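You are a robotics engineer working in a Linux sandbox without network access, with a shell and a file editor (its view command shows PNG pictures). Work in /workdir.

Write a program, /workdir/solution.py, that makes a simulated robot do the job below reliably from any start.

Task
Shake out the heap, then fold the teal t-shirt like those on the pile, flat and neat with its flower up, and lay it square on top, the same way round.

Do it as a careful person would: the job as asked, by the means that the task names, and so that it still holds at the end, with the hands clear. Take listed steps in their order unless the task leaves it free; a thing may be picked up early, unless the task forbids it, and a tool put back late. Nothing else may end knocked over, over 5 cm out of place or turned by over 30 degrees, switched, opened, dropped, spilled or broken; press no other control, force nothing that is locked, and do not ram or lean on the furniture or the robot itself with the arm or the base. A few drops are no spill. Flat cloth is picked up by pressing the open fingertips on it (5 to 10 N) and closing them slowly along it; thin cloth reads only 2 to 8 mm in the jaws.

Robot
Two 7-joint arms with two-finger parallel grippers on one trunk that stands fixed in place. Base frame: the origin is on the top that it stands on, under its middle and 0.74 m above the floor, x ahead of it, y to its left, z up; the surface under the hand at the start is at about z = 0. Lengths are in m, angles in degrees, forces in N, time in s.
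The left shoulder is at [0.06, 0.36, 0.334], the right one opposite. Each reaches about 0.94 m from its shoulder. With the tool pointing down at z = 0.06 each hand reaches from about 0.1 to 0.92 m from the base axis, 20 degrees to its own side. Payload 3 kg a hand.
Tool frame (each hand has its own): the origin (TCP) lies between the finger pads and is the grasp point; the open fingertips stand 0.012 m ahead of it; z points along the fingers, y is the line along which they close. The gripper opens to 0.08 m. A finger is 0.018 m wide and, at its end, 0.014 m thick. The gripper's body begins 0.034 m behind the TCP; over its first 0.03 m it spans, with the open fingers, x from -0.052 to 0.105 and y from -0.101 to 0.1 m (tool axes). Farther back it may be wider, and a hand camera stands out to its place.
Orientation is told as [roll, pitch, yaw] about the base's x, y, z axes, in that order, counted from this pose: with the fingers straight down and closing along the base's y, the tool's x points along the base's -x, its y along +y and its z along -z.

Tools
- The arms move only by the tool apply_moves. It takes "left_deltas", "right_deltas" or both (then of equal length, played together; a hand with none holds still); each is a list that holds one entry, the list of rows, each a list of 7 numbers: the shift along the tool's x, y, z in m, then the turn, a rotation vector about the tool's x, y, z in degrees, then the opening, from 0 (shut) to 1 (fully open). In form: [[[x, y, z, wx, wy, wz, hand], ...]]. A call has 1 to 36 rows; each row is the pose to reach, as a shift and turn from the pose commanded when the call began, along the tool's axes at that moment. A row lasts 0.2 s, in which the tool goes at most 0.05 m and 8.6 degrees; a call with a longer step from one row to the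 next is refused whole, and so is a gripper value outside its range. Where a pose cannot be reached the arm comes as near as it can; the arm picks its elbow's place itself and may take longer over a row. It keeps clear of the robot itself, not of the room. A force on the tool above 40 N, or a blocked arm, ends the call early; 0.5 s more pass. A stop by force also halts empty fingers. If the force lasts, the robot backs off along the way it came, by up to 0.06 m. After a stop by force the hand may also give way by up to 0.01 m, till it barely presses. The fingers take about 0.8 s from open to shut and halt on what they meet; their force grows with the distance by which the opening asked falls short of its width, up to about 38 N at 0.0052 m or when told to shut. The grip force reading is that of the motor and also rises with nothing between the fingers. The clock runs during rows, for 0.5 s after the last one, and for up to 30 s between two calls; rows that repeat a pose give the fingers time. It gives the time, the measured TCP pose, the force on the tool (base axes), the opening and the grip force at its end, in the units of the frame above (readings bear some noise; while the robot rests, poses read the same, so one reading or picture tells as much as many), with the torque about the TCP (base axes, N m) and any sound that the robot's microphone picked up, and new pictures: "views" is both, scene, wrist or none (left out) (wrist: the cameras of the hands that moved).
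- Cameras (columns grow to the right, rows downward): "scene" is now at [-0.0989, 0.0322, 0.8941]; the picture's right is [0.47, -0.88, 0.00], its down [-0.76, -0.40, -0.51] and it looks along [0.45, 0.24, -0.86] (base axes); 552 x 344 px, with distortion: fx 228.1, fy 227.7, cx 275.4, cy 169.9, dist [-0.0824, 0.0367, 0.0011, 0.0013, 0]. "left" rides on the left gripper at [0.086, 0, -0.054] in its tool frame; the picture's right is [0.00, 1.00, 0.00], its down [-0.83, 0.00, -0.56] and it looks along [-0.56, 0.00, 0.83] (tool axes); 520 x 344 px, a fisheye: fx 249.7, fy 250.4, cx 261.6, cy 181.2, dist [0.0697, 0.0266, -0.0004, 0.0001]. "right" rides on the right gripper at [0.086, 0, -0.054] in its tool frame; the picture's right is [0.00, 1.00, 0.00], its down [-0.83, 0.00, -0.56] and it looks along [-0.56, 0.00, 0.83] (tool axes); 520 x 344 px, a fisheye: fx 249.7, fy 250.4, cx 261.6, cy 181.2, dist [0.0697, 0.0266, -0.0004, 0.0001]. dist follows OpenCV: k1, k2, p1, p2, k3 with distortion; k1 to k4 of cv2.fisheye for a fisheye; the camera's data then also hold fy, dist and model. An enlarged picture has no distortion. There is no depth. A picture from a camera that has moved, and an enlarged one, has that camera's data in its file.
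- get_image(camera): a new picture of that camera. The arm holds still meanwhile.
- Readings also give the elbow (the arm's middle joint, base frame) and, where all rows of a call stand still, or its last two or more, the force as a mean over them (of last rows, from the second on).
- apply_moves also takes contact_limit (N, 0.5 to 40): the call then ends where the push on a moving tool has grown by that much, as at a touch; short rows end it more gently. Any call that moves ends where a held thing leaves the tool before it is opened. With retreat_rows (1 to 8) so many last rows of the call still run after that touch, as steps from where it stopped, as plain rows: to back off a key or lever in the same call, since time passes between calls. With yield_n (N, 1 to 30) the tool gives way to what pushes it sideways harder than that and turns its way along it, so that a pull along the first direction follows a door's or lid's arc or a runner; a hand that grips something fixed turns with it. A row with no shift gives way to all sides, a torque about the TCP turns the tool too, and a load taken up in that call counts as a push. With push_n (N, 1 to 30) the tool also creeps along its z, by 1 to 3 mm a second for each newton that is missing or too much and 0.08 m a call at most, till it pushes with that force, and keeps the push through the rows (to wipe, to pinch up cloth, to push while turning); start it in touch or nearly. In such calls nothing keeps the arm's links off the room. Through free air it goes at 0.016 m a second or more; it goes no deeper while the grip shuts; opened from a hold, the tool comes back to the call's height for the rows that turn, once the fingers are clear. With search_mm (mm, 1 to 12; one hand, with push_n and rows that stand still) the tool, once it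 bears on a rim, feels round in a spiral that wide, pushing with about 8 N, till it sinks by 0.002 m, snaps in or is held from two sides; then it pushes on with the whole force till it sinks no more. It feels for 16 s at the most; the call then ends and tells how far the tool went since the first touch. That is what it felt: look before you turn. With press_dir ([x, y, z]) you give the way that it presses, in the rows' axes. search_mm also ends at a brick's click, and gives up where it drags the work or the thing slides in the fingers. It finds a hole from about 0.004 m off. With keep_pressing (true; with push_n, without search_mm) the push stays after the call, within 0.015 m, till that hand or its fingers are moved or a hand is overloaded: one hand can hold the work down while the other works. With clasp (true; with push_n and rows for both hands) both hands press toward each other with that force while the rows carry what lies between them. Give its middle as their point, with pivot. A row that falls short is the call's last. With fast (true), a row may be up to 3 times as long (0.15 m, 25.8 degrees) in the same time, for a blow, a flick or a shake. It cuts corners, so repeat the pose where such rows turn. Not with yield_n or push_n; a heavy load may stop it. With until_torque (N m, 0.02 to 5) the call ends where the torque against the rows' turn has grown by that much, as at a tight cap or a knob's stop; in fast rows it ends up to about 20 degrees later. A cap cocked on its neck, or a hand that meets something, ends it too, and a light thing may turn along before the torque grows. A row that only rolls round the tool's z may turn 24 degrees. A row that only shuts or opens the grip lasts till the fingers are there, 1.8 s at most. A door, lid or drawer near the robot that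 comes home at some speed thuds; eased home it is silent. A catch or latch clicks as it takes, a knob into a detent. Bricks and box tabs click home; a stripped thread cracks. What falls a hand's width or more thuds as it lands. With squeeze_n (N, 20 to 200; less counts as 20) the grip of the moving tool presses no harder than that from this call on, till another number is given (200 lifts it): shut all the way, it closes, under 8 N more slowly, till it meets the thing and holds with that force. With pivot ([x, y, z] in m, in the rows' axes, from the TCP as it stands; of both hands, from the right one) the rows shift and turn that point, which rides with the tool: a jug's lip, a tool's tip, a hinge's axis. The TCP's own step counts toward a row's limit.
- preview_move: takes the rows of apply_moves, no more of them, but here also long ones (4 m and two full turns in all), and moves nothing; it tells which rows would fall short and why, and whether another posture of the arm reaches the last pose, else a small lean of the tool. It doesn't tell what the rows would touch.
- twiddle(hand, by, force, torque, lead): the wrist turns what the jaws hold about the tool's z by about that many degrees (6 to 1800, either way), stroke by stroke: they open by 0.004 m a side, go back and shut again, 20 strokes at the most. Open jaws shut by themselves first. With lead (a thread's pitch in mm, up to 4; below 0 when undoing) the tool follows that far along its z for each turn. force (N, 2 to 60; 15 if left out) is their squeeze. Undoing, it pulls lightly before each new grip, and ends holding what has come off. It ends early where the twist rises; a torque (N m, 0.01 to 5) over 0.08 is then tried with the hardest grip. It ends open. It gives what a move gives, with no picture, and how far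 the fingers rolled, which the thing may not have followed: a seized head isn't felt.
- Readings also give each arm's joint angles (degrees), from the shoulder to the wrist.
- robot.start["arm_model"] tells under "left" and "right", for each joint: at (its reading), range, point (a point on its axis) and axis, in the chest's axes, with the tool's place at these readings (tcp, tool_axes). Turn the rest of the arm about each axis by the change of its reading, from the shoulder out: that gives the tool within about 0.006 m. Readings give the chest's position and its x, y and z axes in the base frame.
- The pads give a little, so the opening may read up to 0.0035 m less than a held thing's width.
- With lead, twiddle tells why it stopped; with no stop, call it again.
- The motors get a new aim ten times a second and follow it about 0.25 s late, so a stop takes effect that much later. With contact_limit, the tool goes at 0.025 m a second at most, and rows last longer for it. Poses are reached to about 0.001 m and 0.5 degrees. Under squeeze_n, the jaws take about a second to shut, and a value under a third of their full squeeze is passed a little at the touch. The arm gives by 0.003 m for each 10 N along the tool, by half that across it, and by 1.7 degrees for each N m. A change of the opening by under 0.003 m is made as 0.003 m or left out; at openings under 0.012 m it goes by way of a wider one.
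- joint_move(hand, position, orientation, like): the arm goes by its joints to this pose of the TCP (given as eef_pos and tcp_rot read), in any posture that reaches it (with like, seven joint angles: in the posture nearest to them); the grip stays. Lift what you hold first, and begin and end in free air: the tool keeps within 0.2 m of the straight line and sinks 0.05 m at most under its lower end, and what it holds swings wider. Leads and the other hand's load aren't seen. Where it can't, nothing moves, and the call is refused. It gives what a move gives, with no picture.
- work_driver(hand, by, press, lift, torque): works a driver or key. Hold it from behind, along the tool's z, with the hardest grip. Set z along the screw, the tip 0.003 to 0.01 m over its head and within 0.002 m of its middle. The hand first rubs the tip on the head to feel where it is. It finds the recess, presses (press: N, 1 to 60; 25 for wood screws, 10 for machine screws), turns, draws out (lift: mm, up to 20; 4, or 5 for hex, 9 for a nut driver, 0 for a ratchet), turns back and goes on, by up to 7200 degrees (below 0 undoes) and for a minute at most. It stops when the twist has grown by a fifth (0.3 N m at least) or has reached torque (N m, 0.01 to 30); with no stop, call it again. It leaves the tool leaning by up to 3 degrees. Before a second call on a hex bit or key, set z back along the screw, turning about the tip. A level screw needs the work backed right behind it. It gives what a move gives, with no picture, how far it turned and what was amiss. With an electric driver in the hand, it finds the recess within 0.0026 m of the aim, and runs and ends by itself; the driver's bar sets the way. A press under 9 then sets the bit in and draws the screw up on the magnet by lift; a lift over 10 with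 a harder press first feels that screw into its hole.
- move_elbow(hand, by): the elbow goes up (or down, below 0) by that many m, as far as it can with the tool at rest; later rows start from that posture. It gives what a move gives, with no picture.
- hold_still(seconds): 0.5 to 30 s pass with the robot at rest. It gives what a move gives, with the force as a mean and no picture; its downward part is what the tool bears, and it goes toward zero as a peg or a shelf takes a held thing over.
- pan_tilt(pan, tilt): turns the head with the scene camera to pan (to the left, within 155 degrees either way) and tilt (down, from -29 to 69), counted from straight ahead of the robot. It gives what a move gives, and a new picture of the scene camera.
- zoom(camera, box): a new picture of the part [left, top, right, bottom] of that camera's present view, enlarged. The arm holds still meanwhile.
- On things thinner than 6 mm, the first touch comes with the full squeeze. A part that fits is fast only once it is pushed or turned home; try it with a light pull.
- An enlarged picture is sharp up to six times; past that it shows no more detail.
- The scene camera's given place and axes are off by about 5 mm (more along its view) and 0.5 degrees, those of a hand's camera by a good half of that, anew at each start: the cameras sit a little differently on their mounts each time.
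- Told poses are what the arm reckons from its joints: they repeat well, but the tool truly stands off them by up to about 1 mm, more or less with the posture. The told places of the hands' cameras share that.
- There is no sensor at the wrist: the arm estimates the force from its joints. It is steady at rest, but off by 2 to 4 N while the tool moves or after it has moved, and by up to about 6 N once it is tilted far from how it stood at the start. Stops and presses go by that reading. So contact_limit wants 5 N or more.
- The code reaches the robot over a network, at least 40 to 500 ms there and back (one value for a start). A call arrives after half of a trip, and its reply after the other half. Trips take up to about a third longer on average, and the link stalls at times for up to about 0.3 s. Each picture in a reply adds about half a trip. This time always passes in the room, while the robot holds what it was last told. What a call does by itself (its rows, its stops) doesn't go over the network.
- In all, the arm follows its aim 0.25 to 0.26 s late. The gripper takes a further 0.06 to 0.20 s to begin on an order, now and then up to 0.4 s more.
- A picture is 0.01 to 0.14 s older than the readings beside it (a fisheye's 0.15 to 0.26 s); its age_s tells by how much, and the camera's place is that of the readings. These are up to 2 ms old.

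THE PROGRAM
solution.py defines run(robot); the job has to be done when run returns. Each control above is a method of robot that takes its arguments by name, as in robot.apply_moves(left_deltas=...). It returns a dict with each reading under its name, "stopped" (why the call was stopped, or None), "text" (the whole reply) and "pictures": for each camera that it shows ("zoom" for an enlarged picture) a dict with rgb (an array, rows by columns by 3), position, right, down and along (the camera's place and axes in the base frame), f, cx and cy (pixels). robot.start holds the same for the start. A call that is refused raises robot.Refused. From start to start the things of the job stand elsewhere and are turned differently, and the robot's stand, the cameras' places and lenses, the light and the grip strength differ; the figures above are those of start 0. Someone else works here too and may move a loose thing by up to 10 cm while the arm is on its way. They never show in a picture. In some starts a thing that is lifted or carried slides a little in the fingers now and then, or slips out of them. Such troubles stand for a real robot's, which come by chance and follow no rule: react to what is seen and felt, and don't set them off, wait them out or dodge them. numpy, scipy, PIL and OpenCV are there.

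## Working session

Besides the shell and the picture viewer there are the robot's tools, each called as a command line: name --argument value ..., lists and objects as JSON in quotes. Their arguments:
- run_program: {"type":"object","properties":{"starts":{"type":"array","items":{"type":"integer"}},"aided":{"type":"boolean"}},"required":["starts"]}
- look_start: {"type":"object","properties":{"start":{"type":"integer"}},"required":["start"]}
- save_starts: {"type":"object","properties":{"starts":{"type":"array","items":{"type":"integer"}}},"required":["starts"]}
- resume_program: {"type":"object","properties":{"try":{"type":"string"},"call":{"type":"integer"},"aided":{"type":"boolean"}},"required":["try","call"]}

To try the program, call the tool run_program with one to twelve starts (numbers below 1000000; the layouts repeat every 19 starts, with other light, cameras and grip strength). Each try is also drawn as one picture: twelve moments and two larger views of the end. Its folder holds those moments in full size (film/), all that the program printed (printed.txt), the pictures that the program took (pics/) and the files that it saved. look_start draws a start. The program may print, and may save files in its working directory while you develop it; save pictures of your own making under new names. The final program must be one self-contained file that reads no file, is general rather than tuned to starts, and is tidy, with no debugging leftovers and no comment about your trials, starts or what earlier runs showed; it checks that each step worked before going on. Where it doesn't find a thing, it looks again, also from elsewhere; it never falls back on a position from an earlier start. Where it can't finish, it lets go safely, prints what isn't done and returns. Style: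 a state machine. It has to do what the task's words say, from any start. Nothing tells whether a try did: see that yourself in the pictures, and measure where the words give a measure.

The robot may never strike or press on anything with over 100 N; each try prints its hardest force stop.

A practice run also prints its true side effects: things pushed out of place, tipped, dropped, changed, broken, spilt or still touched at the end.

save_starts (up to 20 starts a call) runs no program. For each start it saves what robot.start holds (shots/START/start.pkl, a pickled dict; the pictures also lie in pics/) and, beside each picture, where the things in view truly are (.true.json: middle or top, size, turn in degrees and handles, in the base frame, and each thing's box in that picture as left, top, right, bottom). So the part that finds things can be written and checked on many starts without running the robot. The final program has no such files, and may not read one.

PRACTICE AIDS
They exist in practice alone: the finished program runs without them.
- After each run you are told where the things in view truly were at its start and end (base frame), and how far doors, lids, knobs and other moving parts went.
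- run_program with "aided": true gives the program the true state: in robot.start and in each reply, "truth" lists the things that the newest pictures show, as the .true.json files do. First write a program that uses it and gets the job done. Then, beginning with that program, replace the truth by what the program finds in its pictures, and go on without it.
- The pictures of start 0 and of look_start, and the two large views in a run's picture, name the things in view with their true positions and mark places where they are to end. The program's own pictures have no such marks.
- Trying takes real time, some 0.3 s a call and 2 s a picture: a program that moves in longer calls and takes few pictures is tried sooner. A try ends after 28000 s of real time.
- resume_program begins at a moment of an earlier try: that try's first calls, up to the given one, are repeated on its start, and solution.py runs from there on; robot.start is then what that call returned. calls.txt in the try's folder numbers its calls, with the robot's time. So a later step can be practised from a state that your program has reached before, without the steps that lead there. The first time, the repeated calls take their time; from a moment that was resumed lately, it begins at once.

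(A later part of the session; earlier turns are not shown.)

```bash
cd /workdir && sed -n 1,400p src/p3.py
```

```text
# ---------------------------------------------------------------- ways for the cloth

def laying_curve(first, last, depth):
    """Places for a held edge that set the hanging cloth's low end down at first and draw it out toward last."""
    shares = ((0.0, 1.08), (0.02, 1.0), (0.125, 0.84), (0.45, 0.51), (0.775, 0.19), (1.0, 0.0))
    stretch = max(1.0, depth / np.linalg.norm(last - first))
    return [at(first + min(1.0, stretch * along) * (last - first), 0.025 + high * (depth - 0.025)) for along, high in shares]


def flap_arc(start, end):
    """Places for a held edge that turn a flap over from start to end."""
    top = 0.35 * np.linalg.norm(end - start)
    return [at(start + (0.5 - 0.5 * math.cos(math.pi * s)) * (end - start),
               0.014 + 0.011 * s + top * abs(math.sin(math.pi * s)) ** 0.8) for s in (0.15, 0.3, 0.5, 0.7, 0.85, 1.0)]


def towing_track(packet, goal, held, posts):
    """The (place, spin) for the held point of a packet that draw it to the goal, and its room to the posts (x, y, radius).

    A flat thing that is drawn by one point follows like a trailer: a point behind its middle does not slide sideways.
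    """
    lever = np.linalg.norm(held - packet.middle())
    drawbar = lever + (packet.length ** 2 + packet.width ** 2) / (12 * lever)
    grips = held, goal.point(*packet.local(held))
    first, last = (unit(grip - f.middle()) for grip, f in zip(grips, (packet, goal)))
    s, tracks = np.linspace(0, 1, 10)[:, None], []
    for straight, lead, trail in itertools.product((0.02, 0.06, 0.1, 0.14), (0.2, 0.35, 0.5), (0.2, 0.35, 0.5)):
        a, b = grips[0] - drawbar * first, grips[1] - (drawbar + straight) * last
        far = np.linalg.norm(b - a)
        knots = np.array([a, a + lead * far * first, b - trail * far * last, b])
        axles = np.hstack([(1 - s) ** 3, 3 * s * (1 - s) ** 2, 3 * s * s * (1 - s), s ** 3]) @ knots
        bars = np.array([unit(d) for d in np.hstack([(1 - s) ** 2, 2 * s * (1 - s), s * s]) @ np.diff(knots, axis=0)] + [last] * 2)
        places = np.vstack([axles, b + straight / 2 * last, b + straight * last]) + drawbar * bars
        spins = [wrap(angle_of(bar) - angle_of(first)) for bar in bars]
        steering = max(abs(wrap(angle_of(step) - angle_of(bar)))
                       for step, bar in zip(np.diff(places, axis=0), bars[1:] + bars[:-1]))
        room = min((packet.moved(grips[0], place, spin).outside(posts) - posts[:, 2]).min() for place, spin in zip(places, spins))
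        tracks.append((steering - 150 * straight + 1000 * max(0.0, 0.025 - room), list(zip(places, spins))[1:], room))
    return min(tracks, key=lambda track: track[0])[1:]


# ---------------------------------------------------------------- the job

BODY_LENGTH = 0.44
SLEEVE_SPAN = 0.41
PACKET_HEIGHT = 0.021
ROUNDING = 0.014
EASY = 10.0
LEANS = [np.zeros(2)] + [size * heading(way) for size in (12, 24) for way in range(0, 360, 45)]
ALL_YAWS = range(-150, 181, 30)


class Missed(Trouble):
    """A pinch came up empty; the shirt lies as it did."""


class Job:
    """The state machine: each state does one step, checks it and returns the next state."""

    def __init__(self, robot):
        self.rig = Rig(robot)
        self.room = self.rig.room
        self.middle = self.reach = 0.0
        self.holder = self.grips = None
        self.passes = self.spreads = self.stackings = 0
        self.shirt = self.patch = self.packet = self.flower = self.chest = None
        self.sides_left = []

    def run(self):
        state, troubles, misses = self.survey, 0, 0
        while state:
            try:
                state, misses = state(), 0
            except (Trouble, ValueError, IndexError, cv2.error) as trouble:
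                print(f"{state.__name__}: {trouble}")
                troubles += 1
                if troubles > 20 or self.stackings > 3:
                    return self.give_up()
                misses += 1
                if not isinstance(trouble, Missed) or misses > 2:
                    state = self.recover
        print("The shirt lies folded on the pile.")

    # ------------------------------------------------------------ ways and looks

    def home(self, hand):
        return np.array([0.42, 0.34 + 0.3 * self.middle if hand == "left" else self.middle - 0.36, 0.36]), down()

    @staticmethod
    def backed_off(place, axes):
        return place - 0.07 * axes[:, 2], axes

    def lean(self, hand, place):
        """How the wrist has to lean at a place: out near the shoulder, and back near the far edge."""
        out = place[:2] - self.rig.arms[hand].shoulder
        lean = unit(out) * np.interp(np.linalg.norm(out), [0.15, 0.2, 0.27, 0.34, 0.72, 0.86], [42, 33, 18, 0, 0, -22])
        return lean - np.interp(self.room.far - place[0], [0.05, 0.21], [32, 0]) * AHEAD[:2]

    def best(self, offers, purpose):
        ways = self.rig.choose(offers)
        if ways is None and self.rig.raise_elbows(offers):
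            ways = self.rig.choose(offers)
        if ways is None:
            raise Trouble(f"there is no room to {purpose}")
        return ways

    def ways_home(self, hand):
        """Offers of ways to the home pose: first clear of the spot, then straight or as the joints would go."""
        arm, (place, axes), home = self.rig.arms[hand], self.rig.pose[hand], self.home(hand)
        rise = 0.05 * UP * (place[2] < 0.13)
        out = at(unit(place[:2] - arm.shoulder), 0.0)
        shares = np.array([0.25, 0.5, 0.75])
        offers = []
        for shift, righted in itertools.product((
                0 * UP, 0.1 * UP, -0.1 * AHEAD, 0.12 * UP - 0.08 * AHEAD, 0.08 * (UP + out), 0.25 * UP, 0.12 * SIDE[hand] * ACROSS,
                0.12 * (SIDE[hand] * ACROSS - AHEAD), 0.15 * (UP + out)), (0.0, 0.7)[:1 + (-0.97 < axes[2, 2] < -0.6)]):
            clear = place + rise + shift, blend(axes, down(yaw_of(axes)), righted)
            joints = arm.solve(self.rig.joints(hand)[None], clear[0][None], clear[1][None], 20)[0][0]
            swing = arm.tool_at(np.outer(1 - shares, joints) + np.outer(shares, arm.upright(*home)))
            straight = [(clear[0] + s * (home[0] - clear[0]), blend(clear[1], home[1], s)) for s in shares]
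            mixed = [(p, r) for (p, _), (_, r) in zip(straight, swing)]
            offers += [(cost + 100 * np.linalg.norm(shift), [clear, *way, (*home, 1.0)])
                       for cost, way in ((0, straight), (3, mixed), (6, swing))]
        return offers

    def park(self, hands=HANDS):
        """Brings the hands home: together along easy ways if there are such, else one by one and by their joints."""
        rig = self.rig
        away = [h for h in hands if np.linalg.norm(rig.place(h) - self.home(h)[0]) > 0.01]
        together = away and rig.choose({h: self.ways_home(h) for h in away}, EASY)
        if together:
            rig.move(together, speed=0.4)
        for hand in sorted(away, key=lambda h: not rig.clear_swing(h, rig.arms[h].upright(*self.home(h)))):
            for points in (1, 2, 3, 5):
                if rig.swing(hand, *self.home(hand)):
                    break
                offers = [(cost, way[:points]) for cost, way in self.ways_home(hand)]
                rig.move(self.best({hand: offers}, "bring a hand home"), speed=0.4)
        if shut := [h for h in away if rig.grip[h] < 1.0]:
            rig.set_jaws(shut, JAW)

    def overhead(self, spot, height, yaws=(90, -90), aside=0.0):
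        """A hand camera's picture of a spot from above, and one from so far aside; that hand then goes home."""
        rig = self.rig
        for hand in sorted(HANDS, key=lambda h: abs(np.linalg.norm(spot[:2] - rig.arms[h].shoulder) - 0.45)):
            offers = []
            for yaw, tilt, step in itertools.product(yaws, (22, 10, 34, 46, -2), {aside, -aside}):
                axes = down(yaw, tilt)
                sight = axes @ turn(ACROSS, -22)[:, 2]
                place = spot + sight * height / sight[2] - axes @ HAND_CAMERA
                stands = [(place, axes, 1.0), (place + step * axes[:, 1],)][:1 + bool(aside)]
                offers.append((abs(tilt - 22) + 0.02 * abs(yaw + 45 * SIDE[hand]), stands + [self.home(hand)]))
            if way := rig.choose({hand: offers}):
                views = []
                for stand in way[hand][:-1]:
                    rig.move({hand: [stand]}, speed=0.4, rest=1)
                    views.append(rig.picture(hand))
                self.park([hand])
                return views
        raise Trouble("there is no room to look from above")

    def look_at_shirt(self, spot, height=0.52, yaws=(90, -90), z=0.006):
        """The shirt as it lies on the free top, about a spot."""
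        for _ in range(2):
            found = patches(self.overhead(at(spot, 0.0), height, yaws)[0], z, self.room.bounds(), self.room.pile)
            if found and found[0].whole:
                return found[0]
            spot, height = found[0].centre if found else spot, height + 0.06
        raise Trouble("the shirt is not to be seen")

    def seen(self, spot):
        """The newest picture's patch of the shirt if nothing has been done to it since, or else a new one."""
        patch, self.patch = self.patch or self.look_at_shirt(spot), None
        return patch

    # ------------------------------------------------------------ pinching and laying

    def pinch_offer(self, cost, spot, axes, onward, floor=0.0):
        """An offer of a way down to a pinch, on by some places or poses, and back off."""
        low = at(spot, floor + tip_height(axes)), axes
        way = [self.backed_off(*low), low] + [point if isinstance(point, tuple) else (point, axes) for point in onward]
        return cost, way + [self.backed_off(*way[-1])]

    @staticmethod
    def attitudes(yaws, tilts=(0, 10, -10, 20, -20, 30, 40)):
        """(cost, axes) for each (cost, yaw), tilted as need be."""
        return [(cost + 0.5 * abs(tilt), down(yaw, tilt)) for (cost, yaw), tilt in itertools.product(yaws, tilts)]

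    @staticmethod
    def yaws_across(direction, skews=(0, 12, -12, 24, -24)):
        """(cost, yaw) for jaws that close along a direction, either way round."""
        return [(abs(skew), wrap(angle_of(direction) + flip + skew)) for flip in (90, -90) for skew in skews]

    def scoops(self, out, roll):
        """(cost, axes) for jaws that close over an edge that faces the way out, with the outer finger lower."""
        return [(cost, turn(at(left_of(out), 0.0), roll) @ axes)
                for cost, axes in self.attitudes(self.yaws_across(out, [0]), (0, 15, -15, 30, 45))]

    def pinch(self, ways, opening, inward=None, thickness=0.008):
        """Presses the open fingertips on the cloth at each way's second point and closes them slowly along it.

        At an edge the hand follows the closing jaws by the step inward, so that the outer finger scoops the edge up.
        """
        rig, share = self.rig, opening / JAW
        starts = {h: (p + thickness * r[:, 2] / r[2, 2], r) for h, (_, (p, r), *_) in ways.items()}
        rig.move({h: [(*way[0], share)] for h, way in ways.items()}, speed=0.4)
        rig.move({h: [start] for h, start in starts.items()}, speed=0.2)
        paths = {}
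        for hand, (place, axes) in starts.items():
            shift = 0.001 * axes[:, 0]
            if inward is not None:
                shift = np.linalg.norm(inward) * at(unit(axes[:2, 1] * (axes[:2, 1] @ inward)), 0.0)
            closing = [(place + shift * min(1, k / 4) + 0.0003 * (k % 2) * axes[:, 0], axes, max(0.0, share * (1 - k / 4)))
                       for k in range(1, 7)]
            paths[hand] = [(place, axes, share)] * 6 + closing
        rig.play(paths, push_n=7)
        if not all(rig.holds(h) for h in ways):
            self.let_go(list(ways))
            raise Missed("a pinch came up empty")

    def let_go(self, hands, opening=0.028, sweep=(0.0, 0.0)):
        """Opens the jaws, brushes the freed edge on by the step sweep, and draws the hands back."""
        rig = self.rig
        rig.set_jaws(hands, opening)
        offers = {h: [] for h in hands}
        for hand, share, retreat in itertools.product(hands, (1.0, 0.6, 0.0), (0.0, 0.03, 0.06)):
            end = rig.place(hand) + share * at(sweep, 0.0)
            offers[hand].append((60 * (1 - share) + 150 * retreat, [(end,), self.backed_off(end - retreat * AHEAD, rig.axes(hand))]))
        if ways := rig.choose(offers):
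            rig.move(ways, speed=0.2)
        self.park(hands)

    def laying(self, apart, depth, first, last, lift=(), spin=0.0):
        """The hands' ways to hang the cloth over first and to lay it out to last.

        They go there by the places in lift and turn by spin; apart is the step from the right hand to the left.
        """
        self.rig.raise_elbows(HANDS, 25)
        for stretch in (1.0, 0.8, 0.6):
            offers = {h: [] for h in HANDS}
            for hand, twist, extra in itertools.product(HANDS, (0, 25, -25, 50, -50, 80, -80), LEANS):
                aside, held = SIDE[hand] * apart / 2, self.rig.axes(hand)
                way = [(p, leaning(yaw_of(held) + spin + twist, self.lean(hand, p) + extra))
                       for p in laying_curve(last + stretch * (first - last) + aside, last + aside, depth)]
                place, axes = way.pop()
                way.append((at(place, max(place[2], tip_height(axes, 0.04) + 0.008)), axes))
                way[:0] = [(p[hand], blend(held, way[0][1], k / len(lift))) for k, p in enumerate(lift)]
                cost = 0.3 * abs(twist) + 0.5 * np.linalg.norm(extra) + max(0.0, -extra @ unit(aside))
                offers[hand].append((cost, way + [(at(place, tip_height(axes) + 0.003),), self.backed_off(*way[-1])]))
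            if ways := self.rig.choose(offers):
                return {h: w[:len(lift) + 1] for h, w in ways.items()}, {h: w[len(lift) + 1:-2] for h, w in ways.items()}
        raise Trouble("there is no room to lay the shirt out")

    def lay(self, ways):
        rig = self.rig
        rig.move(ways, speed=0.2, ease=3)
        self.grips = {h: rig.place(h)[:2] for h in HANDS}
        self.let_go(HANDS, 0.04)

    def shake(self, hands):
        rig = self.rig
        rises = (-0.08, -0.08, 0.0, 0.0, -0.08, -0.08, 0.0, 0.0)
        rig.play({h: [(rig.place(h) + rise * UP, rig.axes(h), 0.0) for rise in rises] for h in hands}, fast=True)

    def on_axis(self, x, span=0.0):
        """The spot x ahead in the middle of the free top, with room beside the pile for hands that are a span apart."""
        return np.array([x, min(self.middle, self.room.pile.corners()[:, 1].min() - 0.05 - span / 2)])

    @staticmethod
    def pair(centre, apart, z):
        return {h: at(centre + SIDE[h] * apart / 2, z) for h in HANDS}

    # ------------------------------------------------------------ states: finding things

    def survey(self):
        """Measures the top's edges and finds the pile."""
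        rig, room = self.rig, self.room
        self.park()
        views = []
        for pan, tilt in ((45, 58), (0, 62), (25, 45), (-35, 62), (70, 62)):
            views.append(rig.head_view(pan, tilt))
            far, left = table_edges(views)
            if left and len(views) > 1:
                break
        else:
            raise Trouble("the edges of the top are not to be seen")
        room.far, room.left = far, left
        seen = [p for pic in views for p in patches(pic, 0.04, room.bounds())]
        seen.sort(key=lambda p: (as_folded(p) is None, -p.centre[1]))
        spots = [p.centre for p in seen if as_folded(p)][:1]
        if not spots and left > 0.65:
            spots.append(np.array([0.2, 0.55]))
        for spot in spots + [p.centre for p in seen] + [np.array([0.45, y]) for y in np.arange(-0.4, left - 0.15, 0.3)]:
            if self.measure_pile(spot):
                return self.grab
        raise Trouble("the pile is not to be seen")

    def measure_pile(self, spot):
        """Finds the pile near a spot and, at first, how many shirts high it is."""
        room = self.room
        z = (room.pile_top or 2 * PACKET_HEIGHT) - ROUNDING
        for height in (0.34, 0.44):
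            views = self.overhead(at(spot, z), height, ALL_YAWS, 0.0 if room.pile else 0.13)
            found = [p for p in patches(views[0], z, room.bounds())
                     if np.linalg.norm(p.centre - spot) < (0.13 if room.pile else 0.25) and as_folded(p)]
            if not found:
                continue
            top = room.pile_top or PACKET_HEIGHT * max(2, round(flower_height(found[0], views[1], room.bounds()) / PACKET_HEIGHT + 0.3))
            patch = Patch(views[0], found[0].outline, top - ROUNDING)
            if pile := as_folded(patch):
                room.pile, room.pile_top = pile, top
                self.chest = pile.length - pile.local(patch.flower())[0]
                self.middle = min(0.0, pile.corners()[:, 1].min() - 0.215)
                return True
        return False

    def find_shirt(self):
        """Where to take hold of the loose shirt, and the height of what it lies on."""
        room = self.room
        for pan, tilt in ((0, 62), (45, 58), (-40, 62)):
            found = patches(self.rig.head_view(pan, tilt), 0.03, room.bounds(), room.pile)
            if found and found[0].area > 0.005:
                break
        for spot in [p.centre for p in found[:1]] + [room.pile.middle(), self.on_axis(0.4)]:
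            found = patches(self.overhead(at(spot, 0.03), 0.42, ALL_YAWS)[0], 0.03, room.bounds(), room.pile)
            if found and found[0].area > 0.003:
                return found[0].thickest(), 0.0
        return room.pile.middle(), room.pile_top

    # ------------------------------------------------------------ states: shaking out

    def hang_place(self, z):
        return at(self.on_axis(min(0.45, self.room.far - 0.29)), z)

    def grab(self):
        """Takes the heap by its top, or else pinches the shirt wherever it lies."""
        rig = self.rig
        self.park()
        spot, floor = self.find_shirt()
        attitudes = self.attitudes([(0.1 * abs(yaw), yaw) for yaw in ALL_YAWS])
        for hand in sorted(HANDS, key=lambda h: abs(np.linalg.norm(spot - rig.arms[h].shoulder) - 0.52)):
            offers = [(cost, [(at(spot, 0.2), axes), (at(spot, floor + 0.02 + tip_height(axes)),), (at(spot, 0.3),),
                              self.home(hand)]) for cost, axes in attitudes]
            ways = rig.choose({hand: offers})
            if ways:
                break
        else:
            raise Trouble("the shirt lies out of reach")
        above = ways[hand][0]
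        rig.move({hand: [above]}, speed=0.4, rest=1)
        found = patches(rig.picture(hand), floor + 0.04, self.room.bounds(), None if floor else self.room.pile)
        if not any(p.covers(spot[None])[0] for p in found):
            raise Missed("the shirt is no longer under the hand")
        if self.holder is None:
            rig.move({hand: [(at(spot, floor + 0.055),)]})
            rig.set_jaws([hand], 0.0)
        if not rig.holds(hand):
            self.pinch({hand: self.pinch_offer(0, spot, above[1], [], floor)[1]}, 0.05, thickness=0.015)
        self.holder = hand
        return self.hang

    def hang(self):
        """Lifts what one hand holds over the free top and shakes it."""
        rig, hand = self.rig, self.holder
        (place, axes), top = rig.pose[hand], self.hang_place(0.66)
        offers = []
        for yaw, out, lean in itertools.product(range(-90, 91, 30), (0.0, 0.06), (0, 25, 50)):
            up = at(place + out * AHEAD, max(place[2], 0.3))
            via = at((up + top) / 2 + (0.03 + out) * AHEAD, max(place[2], 0.5))
            last = leaning(yaw, lean * unit(rig.arms[hand].shoulder - top[:2]))
            offers.append((0.1 * abs(wrap(yaw - yaw_of(axes))) + 0.2 * abs(yaw + 45 * SIDE[hand]) + 100 * out + 0.3 * lean,
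                           [(up,), (via, blend(axes, last, 0.5)), (top, last)]))
        rig.move(self.best({hand: offers}, "lift the shirt"), speed=0.35, ease=4)
        self.shake([hand])
        rig.head_view(angle_of(top + 0.1 * AHEAD), 50)
        self.passes = self.spreads = 0
        return self.take_lowest

    def take_lowest(self):
        """The free hand takes the lowest tip of the hanging shirt."""
        rig, hand = self.rig, OTHER[self.holder]
        grip, scene = rig.place(self.holder), rig.close_view()
        outline = hanging_outline(scene, grip)
        if outline is None or not rig.holds(self.holder):
            raise Trouble("nothing hangs from the hand")
        low = np.clip(on_plane(scene, outline, grip, AHEAD)[:, 2].min() + 0.04, grip[2] - 0.45, grip[2] - 0.2)
        for rise in (0.0, 0.09, -0.06, 0.04):
            offers = []
            for azimuth, pitch in itertools.product((105, 90, 120, 75, 60), (15, 0, -12)):
                axes = level(-azimuth * SIDE[hand], pitch)
                stand = at(grip, low + rise + 0.003 * (15 - pitch)) - 0.19 * axes[:, 2] * [1, 1, 0]
                step = 0.05 * axes[:, 1] * np.sign(axes[0, 1])
                offers.append((0.2 * abs(azimuth - 100) + 0.6 * (15 - pitch),
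                               [(stand + step, axes, 1.0), (stand - step,), (at(grip, low),)]))
            way = rig.choose({hand: offers})
            if way is None:
                continue
            views = []
```

```bash
cd /workdir && sed -n 400,780p src/p3.py
```

```text
            views = []
            for point in way[hand][:2]:
                rig.move({hand: [point]}, speed=0.4, rest=1, views="wrist")
                views.append(rig.now["pictures"][hand])
            tip = lowest_tip(rig.close_view(), *views, grip)
            if tip is not None and self.take_tip(hand, tip):
                self.passes += 1
                self.reach = grip[2] - tip[2]
                if self.passes > 5:
                    raise Trouble("the shirt does not come to hang by its corners")
                return self.spread_by_corners if self.passes > 1 and self.reach > 0.385 else self.pass_over
        raise Trouble("the lowest tip was not caught")

    def take_tip(self, hand, tip):
        rig = self.rig
        offers = []
        for azimuth, pitch in itertools.product((105, 90, 120, 75, 60), (15, 0, -12)):
            axes = level(-azimuth * SIDE[hand], pitch)
            change = Rotation.from_matrix(rig.axes(hand).T @ axes).magnitude()
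            offers.append((30 * change, [(tip - 0.09 * axes[:, 2], axes), (tip + 0.003 * axes[:, 2],)]))
        way = rig.choose({hand: offers})
        if way is None:
            return False
        rig.move(way, ease=1)
        rig.set_jaws([hand], 0.0)
        if not rig.holds(hand):
            rig.move({hand: [(rig.place(hand) - 0.14 * rig.axes(hand)[:, 2], None, 1.0)]})
        return rig.holds(hand)

    def pass_over(self):
        """The lower hand rises with its tip, and the upper one lets go."""
        rig, old, new = self.rig, self.holder, OTHER[self.holder]

        def beside(hand, out, z):
            return self.hang_place(z) + out * SIDE[hand] * ACROSS

        offers = {old: [], new: []}
        for azimuth in (100, 85, 115, 70):
            cost, lets, takes = 0.3 * abs(azimuth - 100), -azimuth * SIDE[old], -azimuth * SIDE[new]
            offers[old].append((cost, [(beside(old, 0.13, 0.58), level(lets, -50)), (beside(old, 0.12, 0.63), level(lets, -10))]))
            offers[new].append((cost, [(beside(new, 0.07, 0.53), level(takes, 0)), (beside(new, 0.0, 0.78), level(takes, -20))]))
        rig.move(self.best(offers, "change hands"), speed=0.35, ease=3)
        rig.set_jaws([old], JAW)
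        self.holder = new
        rig.move({old: [(beside(old, 0.21, 0.58),), (beside(old, 0.2, 0.42),)]}, speed=0.35, rest=2)
        return self.take_lowest

    # ------------------------------------------------------------ states: spreading

    def spread_by_corners(self):
        """Draws the two held corners apart and lays the shirt out, so that its free sleeve trails."""
        rig, span = self.rig, self.reach + 0.05
        first = min(0.58, self.room.far - 0.15)
        halfway = self.pair(self.on_axis(first - 0.08, span), (span - 0.08) * ACROSS[:2], 0.45)
        rig.move(self.best({h: [(0.3 * abs(azimuth - 100), [(halfway[h], level(-azimuth * SIDE[h], -50))])
                                for azimuth in (100, 115, 130, 85, 70)] for h in HANDS}, "open the shirt"), speed=0.35)
        hang, lay = self.laying(span * ACROSS[:2], 0.28, self.on_axis(first, span), self.on_axis(max(0.25, first - 0.29), span))
        rig.move(hang, speed=0.3, ease=3)
        self.lay(lay)
        return self.examine

    def examine(self):
        """Goes on by the hem of what was laid out if that lies open, or else by the sleeves."""
        self.patch = self.look_at_shirt(self.on_axis(self.grips["left"][0] + 0.14))
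        far = table_edges([self.patch.pic])[0]
        if far and abs(far - self.room.far) < 0.03:
            self.room.far = far
        self.shirt = open_hem(self.patch)
        self.spreads += 1
        if self.spreads > 4:
            raise Trouble("the hem does not come to lie open")
        return self.spread_by_hem if self.shirt else self.spread_by_sleeves

    def lay_anew(self, spots, span, depth, first, last, spin=0.0):
        """Pinches the shirt at two spots, hangs it by them, turns it by spin and lays it out from first to last."""
        lift = [{h: at(spots[h], 0.1) for h in HANDS}, self.pair(self.on_axis(min(0.43, self.room.far - 0.27)), (span - 0.04) * ACROSS[:2], 0.33)]
        if spin:
            lift += [self.pair(self.hang_place(0.0)[:2], span * heading(90 + spin * share), depth + 0.07) for share in (0.33, 0.67)]
        attitudes = self.attitudes([(0.15 * abs(yaw + spin / 3), yaw) for yaw in range(-90, 91, 30)])
        self.pinch(self.best({h: [self.pinch_offer(cost, spots[h], axes, [p[h] for p in lift[:2]]) for cost, axes in attitudes]
                              for h in HANDS}, "pinch the sleeves"), 0.04)
        hang, lay = self.laying(span * heading(90 + spin), depth, first, last, lift, spin)
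        self.rig.move(hang, speed=0.3, ease=4, rest=3)
        self.lay(lay)

    def spread_by_sleeves(self):
        """Pinches the trailing tip and the held corner that is farther from it, and lays the shirt out by them."""
        patch = self.seen(self.on_axis(self.grips["left"][0] + 0.14))
        tip = patch.edge[np.argmax(patch.edge[:, 0])]
        keeper = max(HANDS, key=lambda h: np.linalg.norm(self.grips[h] - tip))
        held = patch.edge[np.argmax(patch.edge[:, 1] * SIDE[keeper] - 0.5 * np.abs(patch.edge[:, 0] - self.grips[keeper][0]))]
        spots = {h: p + 0.025 * patch.inward(p) for h, p in ((keeper, held), (OTHER[keeper], tip))}
        span = min(SLEEVE_SPAN, np.linalg.norm(spots["left"] - spots["right"]) + 0.05)
        first = min(0.62, self.room.far - 0.1)
        self.lay_anew(spots, span, 0.35, self.on_axis(first, span), self.on_axis(max(0.22, first - 0.36), span))
        return self.examine

    def spread_by_hem(self):
        """Hangs the shirt by its hem, shakes it and lays it down away from the robot, the same side up."""
        rig, patch = self.rig, self.seen(self.shirt.point(0.2))
        shirt = self.shirt = as_body(patch, self.shirt.along, 0.16) or open_hem(patch)
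        self.spreads += 1
        if shirt is None or self.spreads > 9:
            raise Trouble("the shirt does not come to lie flat")
        ways = self.ways_by_hem(*(shirt.point(patch.end(shirt, edge + inward) + 0.018, edge + inward)
                                  for edge, inward in zip(patch.sides(shirt, 0.03), (0.028, -0.028))))
        if ways is None and self.grips is None:
            raise Trouble("there is no room to pinch the hem")
        if ways is None:
            self.patch = patch
            return self.spread_by_sleeves
        self.pinch(ways, 0.04)
        rig.move({h: way[2:-1] for h, way in ways.items()}, ease=3)
        self.shake(HANDS)
        last = self.on_axis(np.clip(self.room.far - 0.085, 0.57, 0.68))
        hang, lay = self.laying((rig.place("left") - rig.place("right"))[:2], BODY_LENGTH - 0.015, last - 0.42 * AHEAD[:2], last)
        rig.move(hang, ease=4, rest=2)
        self.lay(lay)
        self.shirt = Frame(last, -AHEAD[:2])
        return self.check_flat

    def ways_by_hem(self, left, right):
        """The hands' ways to pinch the hem at two spots and to hang it across before the robot, or None."""
        shirt, spots, apart, top = self.shirt, {"left": left, "right": right}, left - right, self.hang_place(0.0)[:2]
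        spin = wrap(90.0 - angle_of(apart))
        if abs(spin) > 120:
            return None
        lift = []
        for k, (centre, z) in enumerate(((shirt.point(0.07), 0.11), (shirt.point(0.16), 0.33), (top, 0.48), (top, 0.54))):
            step = turned(apart, spin * k / 3)
            lift.append(self.pair((min(centre[0], self.room.far - 0.16 - abs(step[0]) / 2), centre[1]), step, z))
        offers = {h: [] for h in HANDS}
        for hand, (cost, axes) in itertools.product(HANDS, self.attitudes(self.yaws_across(apart, (0, 15, -15, 35, -35, 60, -60)))):
            yaw = yaw_of(axes) + spin
            if abs(yaw) < 135:
                poses = [(places[hand], blend(axes, down(np.clip(yaw, -75, 75)), k / 3)) for k, places in enumerate(lift)]
                offers[hand].append(self.pinch_offer(cost + max(0.0, abs(yaw) - 75), spots[hand], axes, poses))
        return self.rig.choose(offers)

    def check_flat(self):
        """Checks that the shirt lies face down at its full length, with the collar in the middle."""
        patch = self.patch = self.look_at_shirt(self.shirt.point(0.2))
        shirt = as_body(patch, self.shirt.along, 0.2)
        if patch.flower_area > 0.0015:
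            return self.turn_over
        if shirt is None:
            return self.spread_by_shoulders
        us, vs = shirt.local(patch.edge)
        neck = vs[us > shirt.length - 0.025]
        neck = (neck.min() + neck.max()) / 2
        shoulders = np.ptp(patch.sides(shirt, shirt.length - 0.08))
        if patch.flower_area > 0.0003 or shirt.length < BODY_LENGTH - 0.025 or abs(neck) > 0.03 or shoulders < 0.28:
            return self.spread_by_shoulders
        shirt.along = unit(shirt.point(shirt.length, neck) - shirt.origin)
        self.shirt, self.sides_left = shirt, [1.0, -1.0]
        return self.fold_side

    def shoulders(self):
        """The spots where the hands take the shirt that lies with its hem away from the robot, and their span."""
        patch = self.seen(self.shirt.point(0.2))
        us, vs = self.shirt.local(patch.edge)
        tips = {h: patch.edge[np.argmax(np.where(np.abs(vs) < 0.19, us - SIDE[h] * vs, -1))] for h in HANDS}
        spots = {h: tip + 0.025 * patch.inward(tip) for h, tip in tips.items()}
        return spots, np.linalg.norm(spots["left"] - spots["right"])

    def spread_by_shoulders(self):
        """Lets the hem hang free and lays the shirt out again."""
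        first = min(0.63, self.room.far - 0.09)
        self.lay_anew(*self.shoulders(), 0.38, self.on_axis(first), self.on_axis(max(0.22, first - 0.4)))
        return self.examine

    def turn_over(self):
        """Lays the shirt on its face, across the top, where its hem can be taken from the other side."""
        first = self.on_axis(min(0.42, self.room.far - 0.31)) + 0.16 * ACROSS[:2]
        last = np.array([first[0], max(first[1] - 0.36, -0.33)])
        self.lay_anew(*self.shoulders(), 0.38, first, last, -90.0)
        self.shirt, self.grips = Frame(first, -ACROSS[:2]), None
        self.patch = self.look_at_shirt(self.shirt.point(0.17), yaws=ALL_YAWS)
        return self.spread_by_hem

    # ------------------------------------------------------------ states: folding

    def crease(self, u):
        """How far from the middle the side folds run: they close in toward the hem, which goes underneath."""
        return self.room.pile.width / 2 + np.interp(u, [0.0, self.shirt.length], [-0.004, 0.0])

    def side_offers(self, patch, side, hands, leans, inset):
        """Offers for one hand to turn over the sleeve, taken so far within its edge, and for the other the hem corner."""
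        shirt, offers = self.shirt, {h: [] for h in hands}
        inward = -side * left_of(shirt.along)
        stations = (shirt.length - 0.105, inset, 0.03), (max(0.03, shirt.origin[0] - self.room.far + 0.093), 0.0, 0.021)
        for hand, (u, within, short) in zip(hands, stations):
            edge = side * patch.sides(shirt, u)[side > 0] - within
            spot = shirt.point(u, side * (edge - 0.005))
            arc = flap_arc(spot + 0.012 * inward, shirt.point(u, side * (2 * self.crease(u) - edge + short)))
            for lean, (cost, axes) in itertools.product(leans, self.attitudes(self.yaws_across(inward))):
                last = leaning(0.0, lean * unit(self.rig.arms[hand].shoulder - arc[-1][:2])) @ TOOL_DOWN @ axes
                poses = [(p + 0.0003 * lean * k / 5 * UP, blend(axes, last, k / 5)) for k, p in enumerate(arc)]
                offers[hand].append(self.pinch_offer(cost + 0.5 * lean, spot, axes, poses))
        return offers

    def fold_side(self):
        """Folds one side in, by its hem corner and its sleeve."""
        shirt, side = self.shirt, self.sides_left[0]
        patch = self.seen(shirt.middle())
        inward = -side * left_of(shirt.along)
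        order = HANDS if inward[1] > 0 else HANDS[::-1]
        for inset, leans, hands in itertools.product((0.0, 0.025, 0.05), ((0,), (0, 15, 30)), (order, order[::-1])):
            if ways := self.rig.choose(self.side_offers(patch, side, hands, leans, inset)):
                break
        else:
            raise Trouble("there is no room to fold the side")
        self.pinch(ways, 0.035, 0.012 * inward)
        self.rig.move({h: way[2:-1] for h, way in ways.items()}, speed=0.15)
        self.let_go(HANDS, sweep=0.02 * inward)
        self.patch = self.look_at_shirt(shirt.middle())
        steps = np.linspace(0.03, shirt.length - 0.05, 12)
        errors = [side * self.patch.sides(shirt, u)[side > 0] - self.crease(u) for u in steps]
        if np.abs(errors).max() > 0.035:
            raise Trouble("a side fold is not straight")
        self.sides_left.pop(0)
        return self.fold_side if self.sides_left else self.fold_half

    def fold_half(self):
        """Lifts the shirt by its shoulders, which draws the hem away from the wall, and lays them over the hem."""
        rig, shirt = self.rig, self.shirt
        patch = self.seen(shirt.middle())
        onward, top = -shirt.along, shirt.local(patch.edge)[0].max()
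        right, left = patch.sides(shirt, top - 0.05)
        across, half = (left + right) / 2, (left - right) / 2 - 0.016
        back = Frame(shirt.point(top, across), onward)
        spots = {h: back.point(patch.end(back, half * SIDE[h]) + 0.012, half * SIDE[h]) for h in HANDS}
        hem = Frame(shirt.point(patch.end(shirt, across) + 0.125, np.mean(patch.sides(shirt, 0.17))), shirt.along)
        overhang = np.clip(2 * self.room.pile.length + 0.024 - top + patch.end(shirt, across), 0.02, 0.038)
        over = ((-0.15, 0.195), (-0.1, 0.155), (-0.05, 0.1), (-0.015, 0.052), (0.0, 0.036), (0.04, 0.036))
        offers = {h: [] for h in HANDS}
        for hand, skew, pitch in itertools.product(HANDS, (0, 15, 30, 45, 60), (-20, 0, 15, 30)):
            places = [at(spots[hand] + s * onward, z) for s, z in ((0.02, 0.12), (0.035, 0.255))]
            places += [at(hem.point(0.047 - overhang - s, -half * SIDE[hand]), z) for s, z in over]
            for cost, axes in self.scoops(turned(shirt.along, -skew * SIDE[hand]), 5):
                poses = [(p, turn(ACROSS, -pitch * np.interp(k, [1, 5], [0, 1])) @ axes) for k, p in enumerate(places)]
                offers[hand].append(self.pinch_offer(2 * cost + 0.3 * abs(skew - 15) + 0.4 * pitch, spots[hand], axes, poses, 0.003))
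        ways = self.best(offers, "fold the collar over")
        self.pinch(ways, 0.038, 0.012 * onward, 0.01)
        rig.move({h: way[2:4] for h, way in ways.items()}, speed=0.15, rest=2, views="wrist")
        ends = [p.end(hem, v) for h in HANDS for p in patches(rig.now["pictures"][h], 0.005, self.room.bounds(), self.room.pile)[:1]
                for v in (-0.02, 0.0, 0.02)]
        ends = [u for u in ends if abs(u) < 0.06]
        shift = at(np.median(ends or [0.0]) * hem.along, 0.0)
        rig.move({h: [(p + shift, r) for p, r in way[4:-2]] for h, way in ways.items()}, speed=0.15)
        self.let_go(HANDS, sweep=0.04 * onward)
        self.packet = Frame(hem.point(0.2) + shift[:2], onward, 0.22)
        return self.check_packet

    def check_packet(self):
        """Checks that the packet has its flower up and is as square and as large as those on the pile."""
        pile, spot, self.packet = self.room.pile, self.packet.middle(), None
        patch = self.look_at_shirt(spot, 0.38, ALL_YAWS, PACKET_HEIGHT)
        packet, flowers = as_folded(patch), patch.flowers()
        if not (packet and flowers):
            raise Trouble("the packet is not square")
        if max(abs(packet.length - pile.length - 0.002), abs(packet.width - pile.width - 0.004)) > 0.018:
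            raise Trouble("the packet is not of the pile's size")
        if abs(packet.length - packet.local(flowers[0][0])[0] - self.chest) > 0.015:
            raise Trouble("the collar does not lie flat")
        sides = np.array([patch.sides(packet, u) for u in np.arange(0.02, packet.length - 0.035, 0.01)])
        if ((sides - np.median(sides, 0)) * [-1, 1]).max() > 0.012:
            raise Trouble("something sticks out of the packet")
        if not self.measure_pile(pile.middle()):
            raise Trouble("the pile is not to be seen")
        self.packet, self.patch = packet, patch
        self.flower = packet.local(flowers[0][0]), flowers[0][1] - angle_of(packet.along)
        return self.tow

    # ------------------------------------------------------------ states: stacking

    def goal(self):
        """Where the packet is to lie."""
        pile, packet = self.room.pile, self.packet
        return packet.moved(packet.middle(), pile.middle(), wrap(angle_of(pile.along) - angle_of(packet.along)))

    def tow_offers(self, hand, edge, bite):
        """Offers for a hand to pinch the packet's edge at a point, biting that way, and to draw it onto the pile."""
        pile, top, spot = self.room.pile, self.room.pile_top, edge + 0.017 * bite
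        posts = np.array([at(arm.shoulder, FOOT) for arm in self.rig.arms.values()] + [MAST[0, [0, 1, 3]]])
        offers = []
        for skew in (0, 20, -20, 40, -40):
            inward = turned(bite, skew)
            track, room = towing_track(self.packet, self.goal(), spot - 0.006 * inward, posts)
            if room < -0.012:
                continue
            heights = [np.interp(pile.outside(p), [0.03, 0.12], [top + 0.04, 0.03]) for p, _ in track[:-1]] + [top + 0.032]
            for share, twist, (cost, axes) in itertools.product((0.0, 0.5, 1.0), (0, 25, -25), self.scoops(-inward, 8)):
                onward = [at(spot, 0.028)] + [
                    (at(place, z), leaning(0.0, share * self.lean(hand, place)) @ TOOL_DOWN @ turn(UP, spin + twist * k / len(track)) @ axes)
                    for k, ((place, spin), z) in enumerate(zip(track, heights))]
                offers.append(self.pinch_offer(cost + 0.3 * abs(skew) + 0.8 * abs(twist) + 10 * share, spot, axes, onward, 0.004))
        return offers

    def plan_tow(self):
        """The hand, its way and its bite: at the fold's corner toward the pile, or as near to that as there is room for."""
        packet, patch, top = self.packet, self.patch, self.room.pile_top
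        side = np.sign(packet.local(self.room.pile.middle())[1])
        us, vs = packet.local(patch.edge)
        grips = [(patch.edge[np.argmax(side * vs - us)], turned(packet.along, -45 * side))]
        grips += [(packet.point(patch.end(packet, side * v), side * v), packet.along) for v in (0.055, 0.03, 0.0)]
        for (edge, bite), hand in itertools.product(grips, sorted(HANDS, key=lambda h: -SIDE[h] * side)):
            offers = self.tow_offers(hand, edge, bite)
            for clearance in (0.022, 0.01, 0.0):
                self.room.pile_top = top + clearance
                ways = offers and self.rig.choose({hand: offers})
                self.room.pile_top = top
                if ways:
                    return hand, ways[hand], bite
        raise Trouble("there is no room to bring the packet to the pile")

    def tow(self):
        """Draws the packet onto the pile by its fold."""
        rig, packet = self.rig, self.packet
        hand, way, bite = self.plan_tow()
        self.pinch({hand: way}, 0.045, 0.018 * bite, 0.016)
        held, yaw = rig.place(hand)[:2], yaw_of(rig.axes(hand))
        try:
            rig.move({hand: way[2:-1]}, speed=0.12)
        finally:
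            self.packet = packet.moved(held, rig.place(hand)[:2], wrap(yaw_of(rig.axes(hand)) - yaw))
        self.let_go([hand], 0.04)
        return self.check_stack

    def check_stack(self):
        """Checks by its flower that the packet lies square on the pile, and that nothing sticks out."""
        pile, top, (place, petal) = self.room.pile, self.room.pile_top, self.flower
        goal, self.packet, self.patch = self.goal(), None, None
        pic = self.overhead(at(pile.middle(), top), 0.38, ALL_YAWS)[0]
        stack = min(patches(pic, top + 0.01, self.room.bounds()), key=lambda p: np.linalg.norm(p.centre - pile.middle()))
        self.stackings += 1
        if pile.outside(stack.edge).max() > 0.022:
            raise Trouble("the packet sticks out beyond the pile")
        flowers = Patch(pic, stack.outline, top + PACKET_HEIGHT).flowers()
        if len(flowers) != 1:
            raise Trouble("the flower does not lie smooth")
        middle, spin = flowers[0]
        spin = (spin - petal - angle_of(goal.along) + 36) % 72 - 36
        corners = goal.moved(goal.point(*place), middle, spin).corners()
        if np.abs(np.subtract(goal.local(corners), goal.local(goal.corners()))).max() > 0.025:
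            raise Trouble("the packet does not lie square on the pile")
        return None

    # ------------------------------------------------------------ states: trouble

    def recover(self):
        """Goes on with the packet if there is one, else from one hand's hold of the shirt or from wherever that lies."""
        rig = self.rig
        self.patch = None
        holding = [h for h in HANDS if rig.holds(h) and not self.packet][:1]
        free = [h for h in HANDS if h not in holding]
        rig.set_jaws(free, 0.03)
        self.park(free)
        if self.room.pile is None:
            return self.survey
        if holding:
            self.holder = holding[0]
            return self.hang
        if self.packet:
            return self.check_packet
        self.measure_pile(self.room.pile.middle())
        return self.grab

    def give_up(self):
        try:
            self.rig.set_jaws(HANDS, JAW)
            self.park()
        except Trouble as trouble:
            print(f"The hands could not be drawn back: {trouble}")
        print("Not done: the shirt does not lie folded on the pile.")


def run(robot):
    Job(robot).run()
```

```bash
cd /workdir && ls; ls dev; ls runs 2>/dev/null | tail -30; cat dev/build.py; cat dev/trace.py; cat dev/s8p.py; cat dev/fzt.py
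```

```text
dev
log.txt
pics
runs
shots
solution.py
src
src_v1
src_v2
src_v3
src_v4
src_v5
src_v6
start0
tools_summ.py
all.sh
balls.py
base.py
build.py
cam.py
core.py
e1.py
e2.py
e3.py
e4.py
e5.py
e6.py
e7.py
e8.py
e9.py
fz.py
fz2.py
fzt.py
h1.py
hook.py
hook2.py
hull.py
k1.py
k2.py
k3.py
k4.py
k5.py
k6.py
k7.py
k8.py
k9.py
kb.py
kin.py
last.sh
lg.sh
mock.py
model.py
mont.py
r1.py
r2.py
r3.py
r4.py
r5.py
rb.py
rp.py
s8.py
s8p.py
sf.py
show.sh
stop.py
stop2.py
sv.py
t_arm.py
t_hem.py
t_mask.py
t_table.py
tc.py
tops.py
trace.py
tv.py
tw.py
tw2.py
w1.py
x.py
x1.py
x2.py
028_start14
028_start15
028_start2
028_start7
029_start8
030_start8
031_start40
031_start42
031_start44
031_start45
031_start47
031_start49
032_start38
032_start42
032_start43
032_start44
032_start45
032_start46
032_start48
032_start49
032_start50
032_start53
032_start54
032_start55
033_start38
033_start42
033_start44
033_start45
033_start50
033_start53
import sys,re
s=open('src/p1.py').read()+open('src/p2.py').read()+open('src/p3.py').read()
if len(sys.argv)>1:
    body=s[s.index('# ------------------------------------------------------------ states'):]
    states=[n for n in re.findall(r'    def (\w+)\(self\):',body) if n not in ('find_shirt','hem_from_head','give_up','goal','shoulders','plan_tow')]
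    s+='\n_STATES=%r\n'%states+open('dev/hook2.py').read()
    for f in sys.argv[1:]:
        if f!='-': s+=open(f).read()
open('solution.py','w').write(s)
compile(s,'solution.py','exec')
_let = Job.let_go
def _let2(self, hands, *a, **k):
    log('   let_go', {h: (self.rig.place(h), yaw_of(self.rig.axes(h)), self.rig.axes(h)[:, 2]) for h in hands})
    return _let(self, hands, *a, **k)
Job.let_go = _let2
_pinch = Job.pinch
def _pinch2(self, ways, *a, **k):
    log('   pinch', {h: (w[1][0], yaw_of(w[1][1]), w[1][1][:, 2]) for h, w in ways.items()})
    return _pinch(self, ways, *a, **k)
Job.pinch = _pinch2
import sys as _sys
_play = Rig.play
def _play2(self, paths, **o):
    if _sys._getframe(2).f_code.co_name == 'tow' and _sys._getframe(1).f_code.co_name == 'move':
        n = len(next(iter(paths.values())))
        k = -(-n // 4)
        for i in range(0, n, k):
            _play(self, {h: p[i:i + k] for h, p in paths.items()}, views='both', **o)
            log('   PILE', [(t['centre'], t['yaw']) for t in self.now.get('truth') or [] if 'yaw' in t])
    else:
        _play(self, paths, **o)
Rig.play = _play2
_cs = Job.check_stack
def _cs2(self):
    g = self.goal(); log('   goal', g, g.corners())
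    try:
        return _cs(self)
    finally:
        r = self.rig.call('get_image', camera='scene')
        log('   PILE', [(t['centre'], t['yaw']) for t in r.get('truth') or [] if 'yaw' in t])
_cs2.__name__ = 'check_stack'
Job.check_stack = _cs2
_init = Job.__init__
def _init2(self, robot):
    robot.start.setdefault('arm_model', _MODEL)
    _init(self, robot)
Job.__init__ = _init2
def _setup(self):
    r = self.room
    r.far, r.left, r.pile, r.pile_top = 0.645, 0.84, Frame(np.array([0.072, 0.563]), heading(4), 0.217, 0.180), 0.042
    self.middle = 0.0
    self.shirt = Frame(np.array([0.57, 0.0]), -AHEAD[:2])
    self.packet = Frame(np.array([0.29, 0.01]), AHEAD[:2], 0.21)
    return self.check_packet
Job.survey = _setup
"""fuzz the tow"""
exec(open('dev/rp.py').read())
def trial(seed):
    g=np.random.default_rng(seed); n=seed%19; m=Mock(n,'N'); J=float(sys.argv[3])
    pile=m.pile.moved(m.pile.middle(),m.pile.middle()+J*g.uniform(-.03,.03,2),J*g.uniform(-10,10))
    m,job=setup(n,m.far+g.uniform(-.005,.005),m.left,pile,min(0,pile.corners()[:,1].min()-.215)); DEBUG[0]=V
    x=np.clip(job.room.far-0.085,.57,.68)-0.27+g.uniform(-0.015,0.025)
    p=job.packet=Frame(np.array([x,job.middle+g.uniform(-.02,.02)]),heading(g.uniform(-5,5)),0.218,0.183)
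    m.cloth=list(p.corners()); m.pile0=m.pile; job.patch=job.look_at_shirt(p.middle(),0.38,ALL_YAWS,0.006); m.worst={}; _p=job.pinch; job.pinch=lambda w,*a:(out.append(np.round(p.local(list(w.values())[0][1][0]),3).tolist()),_p(w,*a)); m.state='tow'; out=[]; orig=job.let_go
    def let_go(hands,*a,**k):
        out.append([(h,np.round(job.rig.place(h),2).tolist(),round(yaw_of(job.rig.axes(h))),round(math.degrees(math.acos(min(1,-job.rig.axes(h)[2,2]))))) for h in hands]); orig(hands,*a,**k)
    job.let_go=let_go; t=time.time()
    try:
        job.tow(); print(seed,n,'ok',out,{k:round(float(min(w[k] for w in m.worst.values())),3) for k in ('own','wall','gnd')},'cpu %.1f'%(time.time()-t))
    except Trouble as e: print(seed,n,'TROUBLE',e,pile.middle().round(3),round(angle_of(pile.along)),out)
V=len(sys.argv)>4
if __name__=='__main__':
  for seed in range(int(sys.argv[1]),int(sys.argv[2])): trial(seed)
```

```bash
cd /workdir && for r in 033_start50 033_start53 031_start40 031_start47; do echo == $r; grep -n -E "PILE|goal|pinch \{'(left|right)': [^}]*\)\}$|check_stack|tow" runs/$r/printed.txt | cut -c1-330 | tail -16; done; cat dev/hook2.py; cat dev/rp.py; cat dev/stop2.py; cat dev/stop.py
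```

```text
== 033_start50
1:check_stack: the packet sticks out beyond the pile
== 033_start53
1:check_stack: the packet does not lie square on the pile
== 031_start40
1:check_stack: the packet sticks out beyond the pile
== 031_start47
2:check_stack: the packet sticks out beyond the pile


import time as _time, json as _json, builtins as _b
_T0 = _time.time()
_call = Rig.call
_LOG = open('log.txt', 'w')
_N = [0]
def _r(x):
    if isinstance(x, (np.ndarray, np.floating, float)): return np.round(x, 3).tolist()
    if isinstance(x, Frame): return 'Frame(%s %.0fdeg %.3fx%.3f)' % (np.round(x.origin, 3).tolist(), angle_of(x.along), x.length, x.width)
    if isinstance(x, dict): return {k: _r(v) for k, v in x.items()}
    if isinstance(x, (list, tuple)): return [_r(v) for v in x]
    return x
def log(*a):
    _b.print(*[_r(x) for x in a], file=_LOG, flush=True)
def print(*a):
    _b.print(*a); log('PRINT', *a)
def _traced(self, tool, **o):
    r = _call(self, tool, **o)
    _N[0] += 1
    if 'left_eef_pos' in r and tool not in ('get_image', 'pan_tilt'):
        f = lambda v: ' '.join('%.3f' % x for x in v)
        g = lambda v: ' '.join('%.0f' % x for x in v)
        notes = [l[:420] for l in r['text'].split('\n') if any(w in l for w in ('leant', 'stopped', 'short', 'sound', 'thud', 'could not', 'near as', 'reach', 'slower', 'longer'))]
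        n = len((o.get('left_deltas') or o.get('right_deltas') or [[]])[0])
        log('#%d %s n=%d t=%.1f w=%.0f' % (_N[0], tool[:5], n, r['t'], _time.time() - _T0),
              *['| %s %s F %s w %.4f q %s' % (h[0], f(r[h + '_eef_pos']), ' '.join('%.1f' % x for x in r[h + '_contact_force']), r[h + '_gripper_width'], g(r[h + '_joint angles'])) for h in HANDS if h + '_deltas' in o or o.get('hand') == h], *(['!!'] + notes if notes else []))
    t = [t for t in r.get('truth') or [] if t['name'] == 'teal t-shirt']
    if t and r.get('pictures'):
        log('#%d TRUE' % _N[0], _json.dumps({k: v for k, v in t[0].items() if k not in ('name', 'box', 'boxes', 'centre')}, separators=(',', ':')))
    return r
Rig.call = _traced
def _state(name):
    f = getattr(Job, name)
    def g(self):
        log('STATE', name, 'after call', _N[0], 'wall %.0f' % (_time.time() - _T0))
        return f(self)
    g.__name__ = name
    setattr(Job, name, g)
for _n in _STATES: _state(_n)
def _logged(name, show=lambda a, r: r):
    f = globals()[name]
    def g(*a, **k):
        r = f(*a, **k); log('  ', name, show(a, r)); return r
    globals()[name] = g
_logged('table_edges'); _logged('flower_height'); _logged('lowest_tip')
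_af = as_folded
def as_folded(p):
    r = _af(p)
    if p.pic.get('model') == 'fisheye': log('   as_folded', r, p.flower(), p.flower_area * 1e4, p.area)
    return r
_logged('open_hem', lambda a, r: (r, r and a[0].seam(r)))
_ab = as_body
def as_body(patch, toward, reach):
    r = _ab(patch, toward, reach)
    if reach > 0.17: log('   as_body', r, 'flower', patch.flower_area * 1e4, 'area', patch.area)
    return r
"""replay a planning step with a real picture"""
exec(open('dev/mock.py').read().split("if __name__")[0])
sys.path.insert(0,'dev'); from cam import load
def setup(n,far,left,pile,middle):
    m=Mock(n%19,'N'); job=Job(m); r=job.room; r.far,r.left,r.pile,r.pile_top=far,left,pile,0.042; job.middle=middle
    for h in HANDS:
        m.q[h]=m.arms[h].upright(*job.home(h))[None]; m.cmd[h]=m.fk(h)
    job.rig.now=m.reply(); job.rig.pose={h:job.rig.measured(h) for h in HANDS}; DEBUG[0]=True
    return m,job
def patch_of(job,f,z=0.006): 
    pic=load(f)
    for k in ('position','right','down','along'): pic[k]=np.array(pic[k])
    return patches(pic,z,job.room.bounds(),job.room.pile)[0]
_rec = Job.recover
def _stop(self):
    self.recovers = getattr(self, 'recovers', 0) + 1
    if self.recovers > 2 or self.rig.now['t'] > 200:
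        self.rig.picture('scene')
        log('DEV STOP')
        return None
    return _rec(self)
_stop.__name__ = 'recover'
Job.recover = _stop
def _stop(self):
    self.rig.picture('scene')
    return None
Job.recover = _stop
_let = Job.let_go
def _let2(self, hands, *a, **k):
    log('   let_go', {h: (self.rig.place(h), yaw_of(self.rig.axes(h)), self.rig.axes(h)[:, 2]) for h in hands})
    return _let(self, hands, *a, **k)
Job.let_go = _let2
_pinch = Job.pinch
def _pinch2(self, ways, *a, **k):
    log('   pinch', {h: (w[1][0], yaw_of(w[1][1]), w[1][1][:, 2]) for h, w in ways.items()})
    return _pinch(self, ways, *a, **k)
Job.pinch = _pinch2
```

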